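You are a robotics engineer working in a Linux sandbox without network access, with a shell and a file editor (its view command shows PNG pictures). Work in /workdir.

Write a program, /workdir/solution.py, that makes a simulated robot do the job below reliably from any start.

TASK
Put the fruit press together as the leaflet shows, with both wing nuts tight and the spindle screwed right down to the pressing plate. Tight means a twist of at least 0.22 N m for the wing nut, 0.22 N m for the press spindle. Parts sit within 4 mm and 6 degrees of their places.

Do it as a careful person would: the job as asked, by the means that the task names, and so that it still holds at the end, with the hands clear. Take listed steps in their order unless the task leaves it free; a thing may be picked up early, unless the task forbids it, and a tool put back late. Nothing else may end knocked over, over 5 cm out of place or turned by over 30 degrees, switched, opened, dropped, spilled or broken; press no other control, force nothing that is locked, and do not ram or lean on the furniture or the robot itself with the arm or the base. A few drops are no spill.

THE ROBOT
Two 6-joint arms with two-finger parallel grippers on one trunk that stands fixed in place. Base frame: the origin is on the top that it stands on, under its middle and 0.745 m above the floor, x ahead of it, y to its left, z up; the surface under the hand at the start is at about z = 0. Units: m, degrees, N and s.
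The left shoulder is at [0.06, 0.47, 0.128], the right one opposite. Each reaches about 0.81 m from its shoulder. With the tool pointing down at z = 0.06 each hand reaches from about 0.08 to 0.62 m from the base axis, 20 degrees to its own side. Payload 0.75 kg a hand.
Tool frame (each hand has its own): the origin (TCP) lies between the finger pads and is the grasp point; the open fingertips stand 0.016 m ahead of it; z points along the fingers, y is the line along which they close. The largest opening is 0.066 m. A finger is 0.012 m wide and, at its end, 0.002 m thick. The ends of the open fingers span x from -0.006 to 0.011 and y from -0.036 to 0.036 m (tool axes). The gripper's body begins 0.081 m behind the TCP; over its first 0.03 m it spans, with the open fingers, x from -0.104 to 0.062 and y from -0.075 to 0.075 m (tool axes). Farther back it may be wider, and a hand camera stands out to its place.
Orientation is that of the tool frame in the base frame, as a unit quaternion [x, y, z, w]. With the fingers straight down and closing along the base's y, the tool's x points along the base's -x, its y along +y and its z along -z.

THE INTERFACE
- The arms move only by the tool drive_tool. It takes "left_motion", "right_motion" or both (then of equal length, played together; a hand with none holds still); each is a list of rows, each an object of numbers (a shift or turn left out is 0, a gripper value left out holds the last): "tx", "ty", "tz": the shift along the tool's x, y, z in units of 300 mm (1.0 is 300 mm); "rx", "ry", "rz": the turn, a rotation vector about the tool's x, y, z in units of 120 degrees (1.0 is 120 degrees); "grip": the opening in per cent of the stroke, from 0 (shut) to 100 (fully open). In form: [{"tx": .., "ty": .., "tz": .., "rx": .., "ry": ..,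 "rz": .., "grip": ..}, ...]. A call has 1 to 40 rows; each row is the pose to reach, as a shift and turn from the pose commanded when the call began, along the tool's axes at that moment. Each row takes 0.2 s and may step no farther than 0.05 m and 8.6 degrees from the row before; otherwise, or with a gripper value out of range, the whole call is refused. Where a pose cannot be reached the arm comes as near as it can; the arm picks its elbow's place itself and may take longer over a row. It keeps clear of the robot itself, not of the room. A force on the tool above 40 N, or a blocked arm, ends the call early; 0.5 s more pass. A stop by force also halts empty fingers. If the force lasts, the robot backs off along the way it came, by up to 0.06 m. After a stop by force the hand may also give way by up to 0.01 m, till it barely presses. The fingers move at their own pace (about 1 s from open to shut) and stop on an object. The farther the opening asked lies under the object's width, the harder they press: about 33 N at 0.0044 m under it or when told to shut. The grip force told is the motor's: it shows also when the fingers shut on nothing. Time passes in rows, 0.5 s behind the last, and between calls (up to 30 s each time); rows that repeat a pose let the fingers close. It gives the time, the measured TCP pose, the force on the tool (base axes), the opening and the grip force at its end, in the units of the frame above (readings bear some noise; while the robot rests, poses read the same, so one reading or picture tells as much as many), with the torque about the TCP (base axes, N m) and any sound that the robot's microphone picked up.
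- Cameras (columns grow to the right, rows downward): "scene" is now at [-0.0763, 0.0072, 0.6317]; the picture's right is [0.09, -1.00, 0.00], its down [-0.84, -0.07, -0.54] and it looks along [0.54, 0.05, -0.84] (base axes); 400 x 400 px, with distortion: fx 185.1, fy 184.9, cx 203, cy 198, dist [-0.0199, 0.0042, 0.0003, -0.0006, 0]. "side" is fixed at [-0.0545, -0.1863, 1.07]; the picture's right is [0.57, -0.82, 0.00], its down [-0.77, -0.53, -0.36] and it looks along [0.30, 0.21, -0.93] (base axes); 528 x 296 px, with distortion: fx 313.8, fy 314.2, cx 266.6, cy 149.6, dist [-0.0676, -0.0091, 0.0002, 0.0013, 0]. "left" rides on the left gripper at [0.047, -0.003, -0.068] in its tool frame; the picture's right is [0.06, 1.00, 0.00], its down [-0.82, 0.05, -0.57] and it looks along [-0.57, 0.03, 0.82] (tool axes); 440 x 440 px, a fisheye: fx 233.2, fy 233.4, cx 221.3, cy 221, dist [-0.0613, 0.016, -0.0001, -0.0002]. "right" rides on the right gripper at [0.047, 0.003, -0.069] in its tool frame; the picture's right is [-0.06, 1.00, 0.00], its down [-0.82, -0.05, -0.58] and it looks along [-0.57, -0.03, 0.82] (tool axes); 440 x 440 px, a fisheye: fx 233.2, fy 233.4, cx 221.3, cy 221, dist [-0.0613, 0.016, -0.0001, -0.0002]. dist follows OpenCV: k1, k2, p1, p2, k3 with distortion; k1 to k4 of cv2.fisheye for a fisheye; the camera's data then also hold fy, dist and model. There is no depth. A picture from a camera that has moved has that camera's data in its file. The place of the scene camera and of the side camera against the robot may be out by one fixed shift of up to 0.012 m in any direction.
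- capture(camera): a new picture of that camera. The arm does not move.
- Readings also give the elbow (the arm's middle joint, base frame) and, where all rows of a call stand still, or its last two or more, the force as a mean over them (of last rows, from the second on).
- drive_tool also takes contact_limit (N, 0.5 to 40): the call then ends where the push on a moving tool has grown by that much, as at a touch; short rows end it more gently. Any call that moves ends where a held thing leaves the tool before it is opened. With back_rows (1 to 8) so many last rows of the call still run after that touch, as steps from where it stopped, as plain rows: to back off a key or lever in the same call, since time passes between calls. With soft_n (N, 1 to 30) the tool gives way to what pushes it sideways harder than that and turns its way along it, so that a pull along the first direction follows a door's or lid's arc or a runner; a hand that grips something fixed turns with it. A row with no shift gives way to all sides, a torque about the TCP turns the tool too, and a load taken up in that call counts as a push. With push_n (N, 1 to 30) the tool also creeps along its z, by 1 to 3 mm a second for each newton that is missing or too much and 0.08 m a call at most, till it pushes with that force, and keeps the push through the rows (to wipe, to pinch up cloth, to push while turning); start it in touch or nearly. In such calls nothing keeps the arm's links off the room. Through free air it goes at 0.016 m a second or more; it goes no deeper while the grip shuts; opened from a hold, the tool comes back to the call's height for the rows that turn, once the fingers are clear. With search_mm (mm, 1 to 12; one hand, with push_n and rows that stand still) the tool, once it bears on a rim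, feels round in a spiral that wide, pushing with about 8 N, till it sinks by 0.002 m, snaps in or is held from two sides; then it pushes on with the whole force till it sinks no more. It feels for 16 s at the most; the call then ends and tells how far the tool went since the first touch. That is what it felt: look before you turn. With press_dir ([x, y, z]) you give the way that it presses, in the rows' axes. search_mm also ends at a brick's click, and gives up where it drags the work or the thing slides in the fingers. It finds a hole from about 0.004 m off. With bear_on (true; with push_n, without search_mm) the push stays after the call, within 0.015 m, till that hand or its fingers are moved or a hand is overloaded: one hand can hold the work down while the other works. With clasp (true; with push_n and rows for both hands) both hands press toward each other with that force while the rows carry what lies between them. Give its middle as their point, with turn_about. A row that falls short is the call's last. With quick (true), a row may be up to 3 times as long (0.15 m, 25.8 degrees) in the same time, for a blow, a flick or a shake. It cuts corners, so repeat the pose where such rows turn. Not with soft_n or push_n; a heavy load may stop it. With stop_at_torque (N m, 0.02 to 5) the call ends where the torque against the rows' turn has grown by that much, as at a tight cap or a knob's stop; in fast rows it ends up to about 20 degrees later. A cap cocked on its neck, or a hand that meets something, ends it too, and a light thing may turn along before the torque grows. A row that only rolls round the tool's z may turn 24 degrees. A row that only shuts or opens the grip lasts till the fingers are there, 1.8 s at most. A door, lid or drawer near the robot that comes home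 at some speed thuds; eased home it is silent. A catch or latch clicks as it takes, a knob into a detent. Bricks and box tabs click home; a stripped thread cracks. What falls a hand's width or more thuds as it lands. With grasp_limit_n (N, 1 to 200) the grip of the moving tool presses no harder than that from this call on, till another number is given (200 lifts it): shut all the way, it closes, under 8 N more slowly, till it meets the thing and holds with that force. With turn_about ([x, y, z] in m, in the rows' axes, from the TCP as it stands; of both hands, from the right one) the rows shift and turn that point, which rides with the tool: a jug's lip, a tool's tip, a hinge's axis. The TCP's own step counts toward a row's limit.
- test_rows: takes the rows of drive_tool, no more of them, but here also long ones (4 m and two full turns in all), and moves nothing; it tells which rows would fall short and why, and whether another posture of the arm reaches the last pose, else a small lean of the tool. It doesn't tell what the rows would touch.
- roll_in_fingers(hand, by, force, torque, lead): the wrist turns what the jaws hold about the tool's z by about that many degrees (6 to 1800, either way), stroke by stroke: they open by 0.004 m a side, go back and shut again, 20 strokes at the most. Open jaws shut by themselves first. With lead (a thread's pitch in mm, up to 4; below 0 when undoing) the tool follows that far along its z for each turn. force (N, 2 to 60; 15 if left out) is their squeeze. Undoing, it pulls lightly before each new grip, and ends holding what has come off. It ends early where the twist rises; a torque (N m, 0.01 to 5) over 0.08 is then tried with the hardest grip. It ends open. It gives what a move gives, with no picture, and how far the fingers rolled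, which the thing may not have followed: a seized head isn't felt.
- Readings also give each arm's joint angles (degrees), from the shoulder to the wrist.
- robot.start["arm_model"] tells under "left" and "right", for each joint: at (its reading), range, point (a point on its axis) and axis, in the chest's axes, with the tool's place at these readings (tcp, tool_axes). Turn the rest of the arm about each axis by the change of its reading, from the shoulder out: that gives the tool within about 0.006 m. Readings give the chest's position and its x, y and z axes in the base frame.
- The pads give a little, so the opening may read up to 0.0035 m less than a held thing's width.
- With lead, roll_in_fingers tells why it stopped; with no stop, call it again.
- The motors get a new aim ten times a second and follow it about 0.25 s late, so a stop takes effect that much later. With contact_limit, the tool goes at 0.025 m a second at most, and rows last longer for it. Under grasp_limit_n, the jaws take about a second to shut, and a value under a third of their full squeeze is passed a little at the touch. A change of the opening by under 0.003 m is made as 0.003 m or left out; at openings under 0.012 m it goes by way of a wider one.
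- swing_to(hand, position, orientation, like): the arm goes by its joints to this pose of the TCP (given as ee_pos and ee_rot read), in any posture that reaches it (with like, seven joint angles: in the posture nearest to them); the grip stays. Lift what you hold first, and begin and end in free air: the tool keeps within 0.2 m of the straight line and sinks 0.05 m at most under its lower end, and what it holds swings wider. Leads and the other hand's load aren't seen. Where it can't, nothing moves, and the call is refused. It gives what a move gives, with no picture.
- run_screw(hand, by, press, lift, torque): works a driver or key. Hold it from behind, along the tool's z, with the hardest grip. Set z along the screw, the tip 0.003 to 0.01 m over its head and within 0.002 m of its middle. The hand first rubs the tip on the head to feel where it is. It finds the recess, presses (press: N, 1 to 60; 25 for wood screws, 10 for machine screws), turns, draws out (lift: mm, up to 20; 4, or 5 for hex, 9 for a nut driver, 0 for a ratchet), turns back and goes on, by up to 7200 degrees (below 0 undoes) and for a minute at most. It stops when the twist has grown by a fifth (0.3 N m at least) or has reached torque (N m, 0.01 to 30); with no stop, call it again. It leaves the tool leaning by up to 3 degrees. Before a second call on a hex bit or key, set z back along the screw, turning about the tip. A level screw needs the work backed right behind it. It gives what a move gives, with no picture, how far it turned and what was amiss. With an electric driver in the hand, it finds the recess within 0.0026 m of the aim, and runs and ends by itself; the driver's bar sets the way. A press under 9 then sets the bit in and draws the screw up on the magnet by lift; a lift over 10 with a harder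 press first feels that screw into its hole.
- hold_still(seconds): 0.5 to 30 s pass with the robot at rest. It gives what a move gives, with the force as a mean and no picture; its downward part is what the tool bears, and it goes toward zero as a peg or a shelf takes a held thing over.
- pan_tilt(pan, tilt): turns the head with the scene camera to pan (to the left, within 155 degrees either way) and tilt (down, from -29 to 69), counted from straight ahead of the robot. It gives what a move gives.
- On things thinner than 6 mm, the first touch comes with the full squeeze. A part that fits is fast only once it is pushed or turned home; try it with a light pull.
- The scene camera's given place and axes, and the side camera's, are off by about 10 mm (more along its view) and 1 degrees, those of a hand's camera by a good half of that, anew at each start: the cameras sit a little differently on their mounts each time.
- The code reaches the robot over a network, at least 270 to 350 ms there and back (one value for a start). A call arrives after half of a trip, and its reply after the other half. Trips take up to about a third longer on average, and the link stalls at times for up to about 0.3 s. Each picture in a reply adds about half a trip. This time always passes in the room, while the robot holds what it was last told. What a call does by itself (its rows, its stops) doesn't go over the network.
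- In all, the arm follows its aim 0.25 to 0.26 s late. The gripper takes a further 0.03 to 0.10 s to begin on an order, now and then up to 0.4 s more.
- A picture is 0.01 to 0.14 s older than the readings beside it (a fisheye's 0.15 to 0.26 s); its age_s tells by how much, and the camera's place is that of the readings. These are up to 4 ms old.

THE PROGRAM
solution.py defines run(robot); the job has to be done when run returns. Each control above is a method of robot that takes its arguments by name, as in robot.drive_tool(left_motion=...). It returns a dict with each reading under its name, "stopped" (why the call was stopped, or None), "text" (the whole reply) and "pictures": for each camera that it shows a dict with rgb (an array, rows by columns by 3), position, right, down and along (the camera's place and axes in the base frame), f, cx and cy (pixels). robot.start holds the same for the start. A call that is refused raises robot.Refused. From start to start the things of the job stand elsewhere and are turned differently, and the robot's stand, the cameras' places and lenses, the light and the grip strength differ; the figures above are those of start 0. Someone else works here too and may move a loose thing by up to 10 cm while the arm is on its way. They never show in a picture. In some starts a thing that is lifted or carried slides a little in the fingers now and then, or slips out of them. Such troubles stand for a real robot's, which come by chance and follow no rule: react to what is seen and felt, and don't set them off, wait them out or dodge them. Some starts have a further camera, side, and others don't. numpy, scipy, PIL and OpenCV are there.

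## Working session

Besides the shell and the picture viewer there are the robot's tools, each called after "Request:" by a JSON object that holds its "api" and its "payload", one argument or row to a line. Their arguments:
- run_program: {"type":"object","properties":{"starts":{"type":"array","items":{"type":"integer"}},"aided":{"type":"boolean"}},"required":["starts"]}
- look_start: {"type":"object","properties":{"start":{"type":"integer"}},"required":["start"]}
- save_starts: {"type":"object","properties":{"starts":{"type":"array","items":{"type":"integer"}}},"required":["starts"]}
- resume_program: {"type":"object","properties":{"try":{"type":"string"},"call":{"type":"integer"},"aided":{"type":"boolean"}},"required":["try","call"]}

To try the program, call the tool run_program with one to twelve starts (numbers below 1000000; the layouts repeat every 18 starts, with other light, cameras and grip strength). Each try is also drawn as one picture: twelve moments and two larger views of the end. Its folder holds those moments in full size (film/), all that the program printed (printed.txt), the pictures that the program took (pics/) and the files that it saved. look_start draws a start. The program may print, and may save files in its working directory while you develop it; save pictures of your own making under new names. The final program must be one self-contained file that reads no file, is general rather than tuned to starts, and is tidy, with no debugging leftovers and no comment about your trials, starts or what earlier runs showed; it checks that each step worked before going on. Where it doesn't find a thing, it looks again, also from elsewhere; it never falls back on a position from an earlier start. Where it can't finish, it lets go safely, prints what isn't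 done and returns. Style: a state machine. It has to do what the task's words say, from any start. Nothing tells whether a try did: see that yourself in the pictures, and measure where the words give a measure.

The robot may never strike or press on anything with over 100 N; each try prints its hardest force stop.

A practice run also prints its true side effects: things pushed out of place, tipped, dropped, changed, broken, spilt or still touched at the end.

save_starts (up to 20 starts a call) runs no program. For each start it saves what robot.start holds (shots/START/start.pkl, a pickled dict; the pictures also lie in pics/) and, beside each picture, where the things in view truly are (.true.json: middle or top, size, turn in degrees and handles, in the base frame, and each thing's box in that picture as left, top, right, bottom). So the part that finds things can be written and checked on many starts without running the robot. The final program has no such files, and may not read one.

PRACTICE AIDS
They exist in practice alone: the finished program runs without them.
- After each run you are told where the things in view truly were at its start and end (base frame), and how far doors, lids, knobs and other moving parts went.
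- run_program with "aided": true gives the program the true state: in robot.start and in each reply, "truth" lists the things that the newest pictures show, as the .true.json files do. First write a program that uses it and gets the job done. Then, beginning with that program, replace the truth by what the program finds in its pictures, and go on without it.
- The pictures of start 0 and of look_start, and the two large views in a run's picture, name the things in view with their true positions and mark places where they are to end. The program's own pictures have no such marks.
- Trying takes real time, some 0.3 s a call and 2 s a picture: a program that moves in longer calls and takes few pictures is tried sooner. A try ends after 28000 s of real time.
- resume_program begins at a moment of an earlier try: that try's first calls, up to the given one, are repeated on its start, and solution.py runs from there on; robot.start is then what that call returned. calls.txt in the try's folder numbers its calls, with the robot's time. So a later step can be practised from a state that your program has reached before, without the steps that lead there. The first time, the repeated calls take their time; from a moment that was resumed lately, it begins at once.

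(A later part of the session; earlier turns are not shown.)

```bash
cd /workdir; cat src/j_hands.py src/k_job.py
```

```text
# ------------------------------------------------------------------ handling

GROPE = [(0, 0), (0, 0), (1.8, 0), (-1.8, 0), (0, 1.5), (0, -1.5), (3.6, 0), (-3.6, 0)]  # mm toward the camera, and aside
SNUG, TIGHT, FIRM = 0.10, 0.28, 0.38  # N m beyond the wrist's own friction: at a thread's end, the least that will do, and the aim


class Hands(Eyes):
    """Taking, seating and screwing."""

    def __init__(self, robot):
        super().__init__(robot)
        self.planner = Planner(self.world, self.arms)

    def take(self, thing, hold):
        arm = hold.arm
        self.go(arm, thing.T @ hold.T @ up(-STANDOFF), OPEN)
        view, before = arm.look(), thing.middle
        if thing.holder and thing.holder.kind == 'rack':
            thing.holder.move(self.confirm(view, thing.holder))
        thing.T = self.confirm(view, thing)
        if norm(thing.middle - before) > 0.01:
            raise Setback('the %s has moved' % thing.kind)
        T = thing.T @ hold.T
        arm.grip(min(hold.width + 2 * PLAY, OPEN))
        arm.line(T @ up(-STANDOFF / 2), grip=hold.width + PLAY)
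        arm.line(T, step=0.008)
        arm.settle(T, PAD, 1.2 * MM, 2)
        if arm.height < 0.008 and thing.kind != 'hoop':
            arm.press(up(-arm.height - 0.002) @ T)
            arm.relax()
            log('  table at %.1f' % (arm.height / MM), arm.miss(T, PAD) / MM, arm.reply[arm.hand + '_wrist_force'])  # dev
            thing.T = up(arm.height) @ thing.T
        arm.grip(0)
        log('  gripped', arm.opening / MM, arm.reply[arm.hand + '_grip_force'], inv(T)[:3] @ arm.T[:, 3] / MM)  # dev
        if not -0.0045 < arm.opening - hold.width < 0.003:
            thing.seen = False
            raise Setback('missed the ' + thing.kind)
        slid = inv(thing.T @ hold.T)[:3] @ arm.T[:, 3] * [1, 0, 1]
        arm.held, arm.grasp, arm.width, arm.misses = thing, hold.T @ shift(slid), arm.opening + MM, 0
        rise = 0.016 + HOVER if thing.kind != 'plate' or not thing.holder else 0.11
        thing.attach(None)
        thing.sure = False
        arm.line(up(rise) @ arm.T, step=0.012)
        if thing.kind != 'stave':
            self.inspect(arm)

    def lower(self, arm, goal, rim):
        """Let the held thing down to its goal, past a rim that lies this far above it. Tells whether it got there."""
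        T, foot = goal @ arm.grasp, inv(arm.grasp)[:3, 3]
        if not rim:
            arm.line(T, step=0.008, free=False)
            return True
        for edge, aim in [(rim, rim - 0.006)] * (rim > 0.009) + [(0 if rim > 0.009 else rim, -0.003)]:
            if edge == rim or rim > 0.05:
                arm.line(up(edge + 0.004) @ T)
                arm.settle(up(edge + 0.004) @ T, foot)
            for shake in PARTS[arm.held.kind].shakes if edge == rim else (0,):
                arm.press(up(aim) @ T, shake)
                log('  lower aim %.1f' % (aim / MM), shake, -arm.miss(T, foot) / MM, arm.reply[arm.hand + '_wrist_force'])  # dev
                if -arm.miss(T, foot)[2] < (aim + 0.0025 if aim > 0 else np.clip(0.55 * rim, 0.002, 0.006)):
                    break
            else:
                return False
        self.inspect(arm)
        log('  lowered', (arm.held.T[:3, 3] - goal[:3, 3]) / MM, 'tilt %.1f' % angle(arm.held.T[:3, 2], goal[:3, 2]))  # dev
        return (apply(arm.held.T, arm.held.corners) - apply(goal, arm.held.corners))[:, 2].max() < np.clip(0.72 * rim, 0.003, 0.008)

    def way_in(self, arm, seat):
        """The held thing's poses on its way to a seat. A stave begins where its foot shows against the dish, clear of the others."""
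        goal = seat_pose(seat)
        for lean in (0, 5, 10, 15) if arm.held.kind == 'stave' else ():
            high = up(0.1) @ about(goal[:3, 3], turn(unit(np.cross(Z, arm.chain.shoulder - goal[:3, 3])), lean)) @ goal
            way = [shift(0.025 * unit((seat.holder.T - goal)[:3, 3] * [1, 1, 0])) @ high, high, up(seat.rim + HOVER) @ goal]
            if np.isfinite(self.planner.strain(arm, arm.chain.joints(np.array([way]) @ arm.grasp), arm.width, [])[0]):
                return way
        return [up(seat.rim + HOVER) @ goal]

    def seat(self, arm, seat):
        """Bring the held thing into a seat, aiming by sight and trying round about, and let go of it there."""
        thing, goal = arm.held, seat_pose(seat)
        self.go(arm, self.way_in(arm, seat)[0] @ arm.grasp)
        for toward, aside in GROPE:
            view = self.inspect(arm)
            if np.isinf(self.planner.costs(thing, [goal], [seat.rim], [Hold(0, arm.width, arm.grasp, arm)])[0, 0]):
                arm.misses += 1
                raise Setback('the %s has turned in the fingers' % thing.kind)
            way = self.way_in(arm, seat)
            log('  way', len(way), round(angle(way[0][:3, 2], Z)))  # dev
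            if len(way) > 1:
                arm.line(*(T @ arm.grasp for T in way[1:]))
                view = arm.look()
            if seat.holder:
                root = seat.holder.root
                T = self.confirm(view, seat.holder, SPREAD[root.kind], (5, 3, 2))
                goal, T = T @ seat.place, blend(root.T, T @ inv(seat.holder.T) @ root.T, 0.4)
                root.move(placed(*T[:2, 3], heading(T[:3, 0]), root.T[2, 3]))
            off = apply(turn(Z, heading((view.T - goal)[:3, 3])), [toward + PARTS[thing.kind].lead, aside, 0]) * MM
            try:
                if self.lower(arm, shift(off) @ goal, seat.rim):
                    break
            except Setback:
                if not arm.robbed:
                    raise
                break
            arm.line(*(T @ arm.grasp for T in self.way_in(arm, seat)[::-1]))
        else:
            if seat.holder:
                seat.holder.root.seen = False
            arm.misses += 1
            raise Setback('the %s does not go in' % thing.kind)
        arm.relax()
        arm.grip(arm.opening + 0.007)
        arm.held, thing.T = None, seat_pose(seat)
        thing.attach(seat.holder)
        arm.line(arm.T @ up(-STANDOFF), step=0.012)
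        arm.grip(OPEN)

    def verify(self, thing, arm=None):
        """Look whether a thing stands where it was put, from the arm's place and if need be from elsewhere. Returns its pose."""
        stave, tilt = thing.kind == 'stave', 4 if thing.kind == 'spindle' else 1.5
        sigma, reaches = ((0.7, 0.7, 0.7, 1, 1, 1.5), (5, 3, 2)) if stave else (np.maximum(SPREAD[thing.kind], [0, 0, 3, tilt, tilt, 0]), (16, 3, 2))
        for attempt in range(4):
            T, score, _ = self.refit(arm.look() if arm and not attempt else self.face(thing.middle, 0.2, True), thing, sigma, reaches)
            if score > MATCHES - 0.04 * attempt:
                thing.seen = True
                return thing.T if stave else T
        thing.attach(None)
        thing.seen = False
        raise Setback('the %s has not stayed' % thing.kind)

    def track(self, arm, thing):
        """See how far a screw has got; it may have stayed behind the fingers."""
        view, believed, fits = arm.look(), thing.T, []
        for lag in (0, 12, 24):
            thing.T = believed @ turn(Z, lag)
            fits.append(self.refit(view, thing, (1, 1, 1.5, 0.3, 0.3, 5), (24, 3, 2)))
            if fits[-1][1] > MATCHES + 0.12:
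                break
        T, score, _ = max(fits, key=lambda found: found[1])
        thing.T = placed(*blend(believed, T, 0.5)[:2, 3], heading(T[:3, 0]), T[2, 3]) if score > MATCHES else believed
        return score > MATCHES

    def engage(self, arm, thing, jaws, most):
        """Bring the open fingers round a screw and set them for a stroke. Returns the tool's pose and how far it can turn."""
        hold, sweep = self.planner.stroke(arm, thing, jaws, most)
        arm.orbit(thing.T @ hold.T, jaws.pad, grip=OPEN, quick=True)
        if not self.track(arm, thing):
            self.unseen += 1
        arm.settle(thing.T @ hold.T, jaws.pad, 1.0 * MM, 2)
        log('STROKE', thing.kind, 'left %.1f' % (thing.T[2, 3] / MM - PARTS[thing.kind].thread.end), 'sweep', sweep, 'cost', hold.cost, arm.q)  # dev
        return thing.T @ hold.T, sweep

    def release(self, arm, thing, start):
        """Note how far the tool has turned a screw since the pose `start`, and let go of it."""
        turned = wrap(heading(start[:3, 1]) - heading(arm.T[:3, 1]) - 90) + 90
        log('  turned %.1f' % turned, 'twist', arm.twist, 'dz %.1f' % ((arm.T[2, 3] - start[2, 3]) / MM), 'open %.1f' % (arm.opening / MM), arm.reply[arm.hand + '_wrist_force'])  # dev
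        thing.T = up(-PARTS[thing.kind].thread.pitch * turned / 360) @ thing.T @ turn(Z, -turned)
        arm.relax(OPEN)

    def spin(self, arm, thing):
        """Give a screw half a turn. Tells whether it has come to the end of its thread."""
        thread = PARTS[thing.kind].thread
        T, sweep = self.engage(arm, thing, thread.grip, 180)
        arm.grip(0)
        start, width, left = arm.T, arm.opening, thing.T[2, 3] - thread.end * MM
        if abs(width - thread.grip.width) > 0.005:
            raise Setback('missed the ' + thing.kind)
        step = 7.2 if left > thread.pitch / 2 + 0.0015 else 4.0
        stopped = arm.swivel(T, thing.T[:3, 3], sweep, thread.pitch * sweep / 360 + MM, step, free=False, stop_at_torque=SNUG)
        slipped = abs(arm.opening - width) > 0.003
        self.release(arm, thing, start)
        return (stopped or slipped) and left < thread.pitch / 2 + 0.003

    def tighten(self, arm, thing):
        """Turn a snug screw on in small steps, feeling the twist after each. Tells whether it got tight."""
        jaws = PARTS[thing.kind].thread.wrench
        T, sweep = self.engage(arm, thing, jaws, 75)
        arm.grip(jaws.width)
        degrees, twists, loads, start = 0, [], [0], None
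        while degrees < sweep and loads[-1] < FIRM and sum(load > TIGHT for load in loads) < 6:
            degrees += np.clip((FIRM - max(loads)) / 0.12, 0.8, 3)
            arm.follow([arm.chain.joints(about(thing.T[:3, 3], turn(Z, -degrees)) @ T)], free=False, stop_at_torque=2 * FIRM)
            twists.append(arm.twist)
            loads.append(arm.twist - np.clip(np.median(twists[:3]), 0.04, 0.25))
            start = start if start is not None or loads[-1] < SNUG / 2 else arm.T
            log('  tighten %.1f' % degrees, 'twist', arm.twist, 'load %.2f' % loads[-1], 'turned %.1f' % -rotvec(arm.T @ inv(T))[2], 'open %.1f' % (arm.opening / MM), arm.reply[arm.hand + '_wrist_force'])  # dev
        self.release(arm, thing, arm.T if start is None else start)
        self.track(arm, thing)
        return loads[-1] >= FIRM or sum(load > TIGHT for load in loads) >= 3

    def screw(self, thing):
        """Run a nut or the spindle down its thread, stroke by stroke, until it is tight."""
        hold, self.unseen = self.planner.entry(thing), 0
        arm, heights, tight = hold.arm, [], False
        self.go(arm, thing.T @ hold.T @ up(-0.06), OPEN)
        self.track(arm, thing)
        arm.line(thing.T @ hold.T)
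        while not tight and self.unseen < 6 and (len(heights) < 8 or heights[-8] - heights[-1] > 0.0015):
            tight = self.spin(arm, thing) and self.tighten(arm, thing)
            heights.append(thing.T[2, 3])
        with suppress(Setback):
            self.withdraw(arm, thing)
        if not tight or abs(thing.T[2, 3] - PARTS[thing.kind].thread.end * MM) > 0.003:
            raise Setback('the %s does not run down' % thing.kind)

    def withdraw(self, arm, thing):
        """Take the open fingers off a screw, leaning them first if the arm is too short to lift them straight."""
        hold = self.planner.entry(thing)
        if not arm.easy(arm.chain.joints(arm.T @ up(-0.06))):
            arm.orbit(thing.T @ hold.T, PARTS[thing.kind].thread.grip.pad)
        arm.line(arm.T @ up(-0.06))


# ----------------------------------------------------------------------- job

NEEDED = ('rack', 'rack', 'hoop', 'plate', 'beam', 'nut', 'nut', 'spindle')
PATIENCE = 8  # setbacks in one step before the job is given up


class Step:
    """One part of the leaflet: which kind goes into which seat of which holder."""

    def __init__(self, name, kind, holder, place, rim, count):
        self.name, self.kind, self.holder, self.rim = name, kind, holder, rim * MM
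        self.places = [place @ S for S in turns(count)]
        self.thing, self.checked, self.tight, self.setbacks = None, False, False, 0

    @property
    def done(self):
        return self.checked and (self.tight or not PARTS[self.kind].thread)


def leaflet():
    """The steps in the leaflet's order: the left staves, the right ones, hoop, plate, beam, wing nuts and spindle."""
    at = lambda x, z, yaw=0: placed(x * MM, 0, yaw, z * MM)
    steps = [Step('stave %d' % (k + 1), 'stave', 'base', turn(Z, 30 * k) @ at(SOCKET_RING, SOCKET_FLOOR, 90), SOCKET_TOP - SOCKET_FLOOR, 2)
             for k in range(12)]
    steps += [Step('hoop', 'hoop', 'base', at(0, HOOP_SEAT, 15), 11, 12), Step('pressing plate', 'plate', 'base', at(0, PLATE_FLOOR), 99, 12),
              Step('beam', 'beam', 'base', at(0, POST_TOP, 90), STUD_TOP - POST_TOP, 2)]
    steps += [Step(name, 'nut', 'base', turn(Z, yaw) @ at(POST, STUD_TOP - 3.4), 4, 24) for name, yaw in (('left wing nut', 90), ('right wing nut', -90))]
    return steps + [Step('spindle', 'spindle', 'beam', at(0, -0.7), BEAM_HEIGHT + 0.7, 24)]


def askew(T, aim):
    return gap(T, aim)[0] > 0.0035 or angle(T[:3, 2], aim[:3, 2]) > 5


class Job(Hands):
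    """The state machine. Each state is a method that returns the next one."""

    def __init__(self, robot):
        super().__init__(robot)
        self.steps = leaflet()
        self.step, self.calibrated = self.steps[0], False

    def run(self, state=None):
        state = state or self.choose
        while state:
            try:
                state = state()
            except (Setback, self.robot.Refused) as trouble:
                log('SETBACK', self.step.name, state.__name__, trouble)  # dev
                self.step.setbacks += 1
                self.trouble = trouble
                state = self.recover

    def choose(self):
        if not self.base:
            return self.survey
        if not self.calibrated:
            return self.calibrate
        self.step = next((step for step in self.steps if not step.done), None)
        if not self.step:
            return self.finish
        checkpoint(self, self.step)  # dev
        if self.missing():
            return self.find
        if any(arm.held for arm in self.arms):
            return self.place
        return self.pick if not self.step.thing else self.wind if self.step.checked else self.check

    def missing(self):
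        return [thing for thing in self.world.things if thing.shape and not thing.seen and (not thing.holder or thing.holder.seen)]

    def goals(self):
        holder = self.world.all(self.step.holder)[0]
        return [Seat(holder, place, self.step.rim) for place in self.step.places]

    def survey(self):
        """Learn how the hand cameras sit, clear the view, and get the lay of the table from the head's camera."""
        for arm in self.arms:
            arm.line(up(max(0.29 - arm.T[2, 3], MM)) @ shift(-0.1 * (arm.T[:3, 3] - arm.chain.shoulder) * [1, 1, 0]) @ arm.T, step=0.03, grip=OPEN)
            picture = self.robot.capture(camera=arm.hand)['pictures'][arm.hand]
            arm.mount = arm.finger_view = fit_mount(picture, MOUNTS[arm.hand], arm.opening)[0]
            self.park(arm)
        found = []
        for pan, tilt in ((0, 62), (0, 52), (12, 60), (-12, 60)):
            self.robot.pan_tilt(pan=pan, tilt=tilt)
            more = survey(View(self.robot.capture(camera='scene')['pictures']['scene']))
            found += [(kind, T) for kind, T, _ in more if all(kind != other or gap(T, U)[0] > 0.05 for other, U in found)]
            kinds = [kind for kind, _ in found]
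            if all(kinds.count(kind) >= SOUGHT[kind][0] for kind in ('base', 'rack', 'hoop', 'plate', 'beam', 'leaflet')):
                break
        if 'base' not in kinds:
            raise Setback('cannot find the base')
        for kind, T in found:
            log('SURVEY', kind, T[:2, 3] / MM, heading(T[:3, 0]))  # dev
            if len(self.world.all(kind)) < SOUGHT[kind][0]:
                self.world.add(kind, T)
        self.base = self.world.all('base')[0]
        for kind in NEEDED:
            if len(self.world.all(kind)) < NEEDED.count(kind):
                self.world.add(kind, (self.world.all('block') * (kind == 'spindle') + self.world.all(kind) + [self.base])[0].T)
        for rack in self.world.all('rack'):
            for place in SLOTS:
                self.world.add('stave', rack.T @ place).attach(rack)
        return self.calibrate

    def calibrate(self):
        """Look at the base from all round with each hand, and learn from that where the hands truly are."""
        sightings, base = [], self.base
        for arm in self.arms:
            angles = self.vantages(arm, base.T[:3, 3] + 0.04 * Z, 0.27, (0, 15, 30), 0.04)
            spread, chosen = angles * [2, 2, 2, 1, 1, 0.5], [norm(angles - arm.q, axis=1).argmin()]
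            while len(chosen) < 6 + min(self.step.setbacks, 3):
                chosen.append(norm(spread[:, None] - spread[chosen], axis=2).min(1).argmax())
            for q in sorted(angles[chosen], key=lambda q: q[5]):
                self.go(arm, arm.chain.tool(q))
                view = arm.look()
                T, score = gauge(view, base)
                keep_fit(view, 'base', T, T, score)  # dev
                log('gauge', arm.hand, q, score)  # dev
                if score > 0.45:
                    sightings.append((arm, arm.read, inv(view.T) @ T))
        if any(sum(seer is arm for seer, _, _ in sightings) < 4 for arm in self.arms):
            self.locate(base)
            raise Setback('cannot see the base well')
        T, share = calibrate(sightings, base.T)
        if share < 0.75:
            raise Setback('the views of the base disagree')
        correction = shift(T[:3, 3] - base.T[:3, 3])
        for thing in self.world.things:
            if thing.kind not in ('mast', 'shoulder'):
                thing.T = correction @ thing.T
        base.T, base.seen, self.calibrated = T, True, True
        return self.choose

    def find(self):
        """Look closely at the nearest of the things whose place is not known for sure."""
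        arm = min(self.arms, key=lambda arm: abs(arm.T[1, 3]))
        small = lambda thing: thing.kind in ('nut', 'spindle')
        thing = min(self.missing(), key=lambda thing: (small(thing), norm(thing.middle - arm.T[:3, 3])))
        if thing.holder:
            thing.T, thing.sure = self.verify(thing), True
        else:
            self.locate(thing)
        return self.choose

    def pick(self):
        loose = [thing for thing in self.world.all(self.step.kind) if all(thing is not step.thing for step in self.steps)]
        if len(loose) > 6:
            loose = sorted(loose, key=lambda thing: -thing.T[1, 3])[:-6]
        self.take(*self.planner.pick(loose, self.goals(), 3.0 * self.step.setbacks))
        return self.place

    def place(self):
        """Put the held thing into its seat, or down for a better hold."""
        arm = next(arm for arm in self.arms if arm.held)
        thing, goals = arm.held, self.goals() if arm.misses < 2 else []
        seat = self.planner.put(arm, goals)
        self.seat(arm, seat)
        if any(seat is goal for goal in goals):
            self.step.thing, self.step.tight, self.base.sure = thing, False, False
            return self.check(arm)
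        thing.T = self.verify(thing, arm)
        return self.choose

    def check(self, arm=None):
        """Look whether the step's part sits in its place; if not, it has to be taken anew."""
        thing, self.step.thing = self.step.thing, None
        aim, thing.T = thing.T, self.verify(thing, arm)
        log('PLACED', self.step.name, (thing.T[:3, 3] - aim[:3, 3]) / MM, 'tilt %.1f' % angle(thing.T[:3, 2], aim[:3, 2]), 'clock', max(a.reply['clock'] for a in self.arms))  # dev
        if askew(thing.T, aim):
            thing.T = self.verify(thing)
            log('  second look', (thing.T[:3, 3] - aim[:3, 3]) / MM, 'tilt %.1f' % angle(thing.T[:3, 2], aim[:3, 2]))  # dev
            if askew(thing.T, aim):
                raise Setback('the %s sits askew' % thing.kind)
        thing.T = placed(*aim[:2, 3], heading(thing.T[:3, 0]), thing.T[2, 3]) if PARTS[thing.kind].thread else aim
        self.step.thing, self.step.checked = thing, True
        return self.choose

    def wind(self):
        self.screw(self.step.thing)
        log('TIGHT', self.step.name, self.step.thing.T[:3, 3] / MM)  # dev
        self.step.tight = True
        return self.choose

    def recover(self):
        """Note what has left the fingers, and get them clear of whatever they are at."""
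        for arm in self.arms:
            if arm.robbed:
                self.lose(arm)
            with suppress(Setback, self.robot.Refused):
                if self.world.clearance(arm, arm.q, arm.opening, 0.02) < 0.015 or arm.held:
                    if not arm.held:
                        arm.grip(min(arm.opening + PLAY, OPEN))
                    arm.line(up(0.025) @ arm.T if arm.held else arm.T @ up(-STANDOFF))
        return self.choose if self.step.setbacks < PATIENCE else self.give_up

    def lose(self, arm):
        """The held thing has fallen: it has to be found, and the press looked over if it may have been hit."""
        thing, arm.held = arm.held, None
        thing.T = arm.T @ inv(arm.grasp)
        thing.T, thing.seen = placed(*thing.middle[:2]), False
        log('LOST', thing.kind, arm.T[:3, 3] / MM)  # dev
        if gap(thing.T, self.base.T)[0] < 0.25:
            self.base.seen = False
            for step in self.steps:
                step.checked &= step.kind == 'stave' or step.tight

    def give_up(self):
        for arm in self.arms:
            with suppress(Setback, self.robot.Refused):
                if arm.held:
                    self.seat(arm, self.planner.put(arm, []))
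        print('Stopped: %s. Not done: %s.' % (self.trouble, ', '.join(step.name for step in self.steps if not step.done)))
        return self.finish

    def finish(self):
        for arm in self.arms:
            with suppress(Setback, self.robot.Refused):
                self.park(arm)
        log('FINISH', [step.name for step in self.steps if not step.done], 'setbacks', sum(step.setbacks for step in self.steps), 'clock', max(arm.reply['clock'] for arm in self.arms))  # dev


def run(robot):
    Job(robot).run()
```

```bash
cd /workdir; cat tools/dr2.py; cat dev/x3.py; cat dev/devhead.py; cat tools/build.py; cat tools/dry.py; cat tools/fake.py
```

```text
from show import *
im=[];lab=[]
want=sys.argv[1].split(',')
for st in (7,14,17,19,20,21):
    S=load(16,st)
    for k,sc in enumerate(load(16,st,'scenes')):
        if sc['kind'] in want and sc['shots']:
            V=[view_of(S[i]) for i in sc['shots']]; shape=SHAPES[sc['kind']]
            others=[(SHAPES[kk],T) for kk,T,seen in sc['world'] if seen and kk in SHAPES and norm(T[:2,3]-sc['at'][:2])<.3]
            hulls=[apply(T,h) for kk,T,seen in sc['world'] if kk=='leaflet' or seen and kk==sc['kind'] for h in Thing(kk,T).hulls]
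            t=time.time(); P=strew([v.without(hulls) for v in V],shape,sc['at'][:2],.2); t1=time.time()-t
            F=[fit_all(V,shape,T,[4]*6,others) for T in P]
            T,s=max(F,key=lambda f:f[1])
            print(st,k,sc['kind'],len(V),'%.1fs %.1fs'%(t1,time.time()-t-t1),np.array([f[1] for f in F]),np.round(Thing(sc['kind'],T).middle*1e3),'tilt %.0f'%angle(T[:3,2],Z))
            for v in V: im.append(draw(v,[(shape,T)],1,size=(200,150))); lab.append('%d.%d %.2f'%(st,k,s))
mont(im,'/workdir/v/a.png',9,1,labels=lab)
START = int(os.getcwd().split('start')[-1]) if 'start' in os.getcwd() else int(os.environ.get('START', 0))
SHORT, DROP = (17, 33), (19, 20, 21)
SCENES = []
class Exp(Job):
    def photograph(self, thing, at):
        first = len(SHOTS)
        for k in range(3):
            with suppress(Setback): self.face(np.r_[at[:2], 0.02], 0.27 if k < 2 else 0.33, k > 0)
        for arm in self.arms:
            with suppress(Setback): self.park(arm)
        out = self.robot.capture(camera='scene')
        SCENES.append(dict(kind=thing.kind, at=at, shots=list(range(first, len(SHOTS))), pic=out['pictures']['scene'], truth=out.get('truth'),
                           world=[(t.kind, t.T, t.seen) for t in self.world.things if t is not thing]))
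        pickle.dump(SCENES, open('scenes.pkl', 'wb'))
        log('DROPPED', thing.kind, at / MM, SCENES[-1]['shots'], 'call', self.robot.n)
    def skip(self, thing):
        self.world.things.remove(thing); self.step.done = True
    def choose(self):
        if START in SHORT:
            for step in self.steps[:13]: step.done = True
        if START in DROP and self.steps[13].done and not self.world.all('beam'):
            self.world.add('beam', self.base.T @ self.steps[14].places[0]).seen = True
        return super().choose()
    def place(self):
        arm = next(arm for arm in self.arms if arm.held)
        k = self.steps.index(self.step); rng = np.random.default_rng(START * 100 + k)
        if START not in DROP or k in (0, 2, 3, 6, 9): return super().place()
        thing = arm.held; seat = self.planner.put(arm, self.goals())
        self.park(self.arms[arm is self.arms[0]])
        goal = arm.chain.joints(self.way_in(arm, seat)[0] @ arm.grasp)
        points = np.array([arm.q] + list(self.world.route(arm, goal, arm.opening)))
        dense = np.concatenate([np.linspace(a, b, 30, endpoint=False) for a, b in zip(points, points[1:])])
        way = np.r_[0, np.cumsum(norm(np.diff(arm.chain.tool(dense)[:, :3, 3], axis=0), axis=1))]
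        share = rng.uniform(0.15, 0.95); n = np.searchsorted(way, share * way[-1])
        arm.through(dense[1:n + 1:3]); at = apply(arm.T, PAD); log('drop share %.2f' % share)
        arm.held = None; arm.grip(OPEN)
        self.photograph(thing, at); self.skip(thing)
        return self.choose
    def recover(self):
        lost = [arm.held for arm in self.arms if arm.held and arm.opening < arm.width - 0.004]
        at = [apply(arm.T, PAD) for arm in self.arms if arm.held]
        state = super().recover()
        if lost:
            log('LOST', lost[0].kind, at[0] / MM)
            self.photograph(lost[0], at[0])
            if lost[0].kind == 'stave': self.skip(lost[0])
        return state
    def pick(self):
        if self.step.kind == 'stave':
            loose = [t for t in self.world.all('stave') if all(t is not s.thing for s in self.steps)]
            if len(loose) > 6: loose = sorted(loose, key=lambda t: -t.T[1, 3])[:-6]
        return super().pick()
def run(robot): Exp(robot).run()
import os, sys, time, pickle
LOG = open('log.txt', 'a') if os.path.exists('printed.txt') else sys.stdout
REC, SHOTS = [], []
def log(*a):
    with np.printoptions(precision=2, suppress=True, linewidth=220):
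        print(*[round(v, 3) if isinstance(v, float) else v for v in a], file=LOG, flush=True)
def keep_shot(arm, picture):
    SHOTS.append(dict(pic=picture, hand=arm.hand, T=arm.T, q=arm.q, mount=arm.mount, fv=arm.finger_view, open=arm.opening, clock=arm.reply['clock'], fits=[], truth=getattr(arm.robot, 'truth', None) if isinstance(arm.robot, Counted) else None))
    return len(SHOTS) - 1
def keep_fit(view, kind, T0, T, score, **kw):
    if hasattr(view, 'dev'): SHOTS[view.dev]['fits'].append(dict(kind=kind, T0=T0, T=T, score=score, **kw))
def dev_dump():
    pickle.dump(SHOTS, open('shots.pkl', 'wb')); pickle.dump(REC, open('rec.pkl', 'wb'))
import types
class Counted:
    def __init__(s, robot, n=0): s.r, s.n, s.start, s.Refused, s.truth = robot, n, robot.start, robot.Refused, None
    def __getattr__(s, name):
        def call(**k):
            out = getattr(s.r, name)(**k); s.n += 1
            text = out.get('text', '')
            if name == 'capture': s.truth = out.get('truth')
            for line in text.splitlines():
                if any(w in line.lower() for w in ('sound', 'heard', 'click', 'thud', 'crack', 'slip', 'left the')): log('TEXT', s.n, line[:200])
            return out
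        return call
    def __reduce__(s): return (int, (s.n,))
def _module():
    m = types.ModuleType(__name__); m.__dict__.update(globals()); sys.modules[__name__] = m
def checkpoint(job, step):
    name = step.name.replace(' ', '_') + ('_wind' if step.thing else '')
    if not isinstance(job.robot, Counted) or name in CPS: return
    CPS.add(name); dev_dump() if step.kind != 'stave' else 0; _module(); job.trouble = None; pickle.dump(job, open('cp_%s.pkl' % name, 'wb')); log('CHECKPOINT', name, 'call', job.robot.n, 'clock', max(a.reply['clock'] for a in job.arms))
CPS = set()
def restore(robot, path):
    _module(); job = pickle.load(open('/workdir/runs/' + path, 'rb')); robot.n = job.robot; job.robot = robot
    for a in job.arms: a.robot = robot
    return job
import sys,glob,re
src=''.join(open(f).read() for f in sorted(glob.glob('/workdir/src/[a-z]_*.py')))
if sys.argv[1:]==['final']:
    src=''.join(l for l in src.splitlines(True) if not l.rstrip().endswith('# dev'))
else:
    src+='\n'+open('/workdir/dev/devhead.py').read()+''.join('\n'+open('/workdir/dev/'+f+'.py').read() for f in sys.argv[1:])
    src+='''
_run = run
def run(robot):
    try: _run(Counted(robot))
    except Exception:
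        import traceback; log(traceback.format_exc()); print(traceback.format_exc()[-600:])
    finally: dev_dump()
'''
compile(src,'solution.py','exec'); open('/workdir/solution.py','w').write(src); print(len(src.splitlines()),'lines')
"""dry.py starts... : whole job against an ideal robot with perfect sight; shows plans and coding errors."""
exec(open('/workdir/tools/fake.py').read())
import io,json
def calibrate(s,b): return level(b),1
def fit(v,sh,T,*a,**k): return T,.7,100
def fit_mount(p,m,o): return m,1
def gauge(v,b): return b.T,.7
_s=search
def search(v,kind,c,span,step,yaws=(0,),*a,**k): return _s(v,kind,c,span,step,yaws,*a,**k) if not v.fisheye else [(.9,placed(*c,yaws[len(yaws)//2]))]
Chain.slack=lambda s,q:(np.zeros(6),np.zeros(6))
class V:
    fisheye=True; dev=0
    def __init__(s,T): s.T=T
Arm.look=lambda s:V(s.T@s.mount)
def keep_fit(*a,**k): pass
def detect(s,view,thing,centre,span):
    if thing.kind in('nut','spindle') and not getattr(thing,'put',0):
        thing.put=1
        for _ in range(999):
            xy=rng.uniform([.4,-.35],[.55,.03]) if thing.kind=='nut' else s.world.all('block')[0].T[:2,3]+rng.uniform(-.11,.11,2) if s.world.all('block') else rng.uniform([.4,-.4],[.55,-.3])
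            T=placed(*xy,rng.uniform(0,360))@PARTS[thing.kind].rests[0]
            if s.world.distance(apply(T,thing.skin()),.1,[thing]).min()>(.03 if thing.kind=='nut' else .001) and xy[0]<.57: break
        thing.T=T
    return True
Eyes.detect=detect
_take,_screw,_grip,_swivel,_tighten=Hands.take,Hands.screw,Arm.grip,Arm.swivel,Hands.tighten
G={}
def take(s,t,h): G['w']=h.width-.001; _take(s,t,h)
def screw(s,t): G['w']=PARTS[t.kind].thread.grip.width; G['t']=t; _screw(s,t)
def grip(s,o): _grip(s,o or G['w'])
def swivel(s,*a,**k): _swivel(s,*a,**k); t=G['t']; return t.T[2,3]-PARTS[t.kind].thread.end*MM<.001
def press(s,T,shake=0): s.follow(s.straight(T),free=False)
Hands.take,Hands.screw,Arm.grip,Arm.swivel,Hands.tighten=take,screw,grip,swivel,lambda *a:_tighten(*a) or True
def checkpoint(*a): pass
def verify(s,t,arm=None): t.seen=True; return t.T
Hands.verify=verify
for st in sys.argv[1:]:
    rng=np.random.default_rng(int(st)); LOG=open(f'/workdir/v/dry{st}.txt','w')
    r=Fake(int(st)); t=time.time(); run(r); print(st,'calls',r.n,'clock %.0f'%r.r['clock'],'cpu %.0f'%(time.time()-t),flush=True)
"""Dry run against an ideal robot with blank pictures from a start: catches coding errors."""
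exec(open('/workdir/tools/env.py').read())
class Fake:
    class Refused(Exception): pass
    def __init__(s,st):
        s.start=pickle.load(open(f'/workdir/shots/{st}/start.pkl','rb')); s.r=dict(s.start); s.T={h:read_pose(s.r,h) for h in('left','right')}; s.n=0; s.r['stopped']=None
    def out(s):
        for h,T in s.T.items():
            q=Chain(h).joints(T); s.r[h+'_ee_pos']=list(T[:3,3]); s.r[h+'_ee_rot']=list(Rotation.from_matrix(T[:3,:3]).as_quat()); s.r[h+'_joint angles']=list(np.insert(q,2,0))
        s.n+=1; return dict(s.r)
    def swing_to(s,**k): return s.out()
    def pan_tilt(s,**k): return s.out()
    def hold_still(s,**k): return s.out()
    def capture(s,camera): return dict(pictures=s.start['pictures'])
    def drive_tool(s,**k):
        for h in s.T:
            T0=s.T[h]
            for r in k.get(h+'_motion',[]):
                T=T0@shift([.3*r[a] for a in('tx','ty','tz')])@turn([120*r[a] for a in('rx','ry','rz')]); d,a=gap(s.T[h],T); Q=3 if k.get('quick') else 1; assert d<.05*Q and a<8.6*Q,(d,a); s.T[h]=T; s.r['clock']+=.2
                if 'grip' in r: s.r[h+'_opening']=r['grip']*.00066
        return s.out()
```

```bash
cd /workdir; grep -H -E "^LOST|left the" runs/0{14,15,16,17,18,20}_*/log.txt | cut -c1-190 | grep -v "start19\|start20\|start21" | head -40; ls runs/017_start37
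```

```text
runs/014_start4/log.txt:TEXT 495 stopped in row 6 (left hand): the held thing left the tool; the commanded pose is now the measured one
runs/014_start4/log.txt:STOP stopped in row 6 (left hand): the held thing left the tool; the commanded pose is now the measured one [512.4  160.63 213.37] 0.0
runs/015_start4/log.txt:TEXT 493 stopped in row 6 (left hand): the held thing left the tool; the commanded pose is now the measured one
runs/015_start4/log.txt:STOP stopped in row 6 (left hand): the held thing left the tool; the commanded pose is now the measured one [516.56 160.32 208.53] 0.0 -0.02
runs/016_start10/log.txt:TEXT 853 stopped in row 1 (left hand): the held thing left the tool; the commanded pose is now the measured one
runs/016_start10/log.txt:STOP stopped in row 1 (left hand): the held thing left the tool; the commanded pose is now the measured one [313.82  55.78 186.89] 0.026 0.04
runs/016_start14/log.txt:TEXT 800 stopped in row 4 (left hand): the held thing left the tool; the commanded pose is now the measured one
runs/016_start14/log.txt:STOP stopped in row 4 (left hand): the held thing left the tool; the commanded pose is now the measured one [434.01 265.71  50.99] 0.0 0.02
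runs/016_start14/log.txt:LOST hoop [435.09 268.47  42.44]
runs/016_start17/log.txt:TEXT 117 stopped in row 4 (right hand): the held thing left the tool; the commanded pose is now the measured one
runs/016_start17/log.txt:STOP stopped in row 4 (right hand): the held thing left the tool; the commanded pose is now the measured one [ 361.16 -379.55   50.09] 0.0 -0.01
runs/016_start17/log.txt:LOST beam [ 360.98 -379.15   41.15]
runs/016_start7/log.txt:TEXT 671 stopped in row 4 (right hand): the held thing left the tool; the commanded pose is now the measured one
runs/016_start7/log.txt:STOP stopped in row 4 (right hand): the held thing left the tool; the commanded pose is now the measured one [ 358.77 -380.11  208.  ] 0.0 -0.01
runs/016_start7/log.txt:LOST beam [ 356.35 -378.34  199.99]
runs/017_start44/log.txt:TEXT 874 stopped in row 1 (right hand): the held thing left the tool; the commanded pose is now the measured one
runs/017_start44/log.txt:STOP stopped in row 1 (right hand): the held thing left the tool; the commanded pose is now the measured one [319.14 -50.94 199.47] 0.034 0.15
runs/017_start44/log.txt:TEXT 889 stopped in row 1 (right hand): the held thing left the tool; the commanded pose is now the measured one
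runs/017_start44/log.txt:STOP stopped in row 1 (right hand): the held thing left the tool; the commanded pose is now the measured one [319.41 -51.14 197.19] 0.035 0.12
runs/020_start50/log.txt:TEXT 349 stopped in row 6 (left hand): the held thing left the tool; the commanded pose is now the measured one
runs/020_start50/log.txt:STOP stopped in row 6 (left hand): the held thing left the tool; the commanded pose is now the measured one [489.61 285.87 211.38] 0.0 -0.09
runs/020_start50/log.txt:LOST plate [488.6  286.31 211.36]
runs/020_start55/log.txt:TEXT 346 stopped in row 1 (left hand): the held thing left the tool; the commanded pose is now the measured one
runs/020_start55/log.txt:STOP stopped in row 1 (left hand): the held thing left the tool; the commanded pose is now the measured one [476.19 442.97 150.48] 0.0 -0.08
runs/020_start55/log.txt:LOST plate [475.38 442.67 150.48]
runs/020_start57/log.txt:TEXT 396 stopped in row 3 (right hand): the held thing left the tool; the commanded pose is now the measured one
runs/020_start57/log.txt:STOP stopped in row 3 (right hand): the held thing left the tool; the commanded pose is now the measured one [318.94 148.16 196.17] 0.001 -0.35
runs/020_start57/log.txt:LOST nut [318.94 148.24 196.17]
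calls.txt
cp_stave_1.pkl
cp_stave_10.pkl
cp_stave_2.pkl
cp_stave_3.pkl
cp_stave_4.pkl
cp_stave_5.pkl
cp_stave_6.pkl
cp_stave_7.pkl
cp_stave_8.pkl
cp_stave_9.pkl
film
film.png
log.txt
pics
printed.txt
rec.pkl
shots.pkl
solution.py
```

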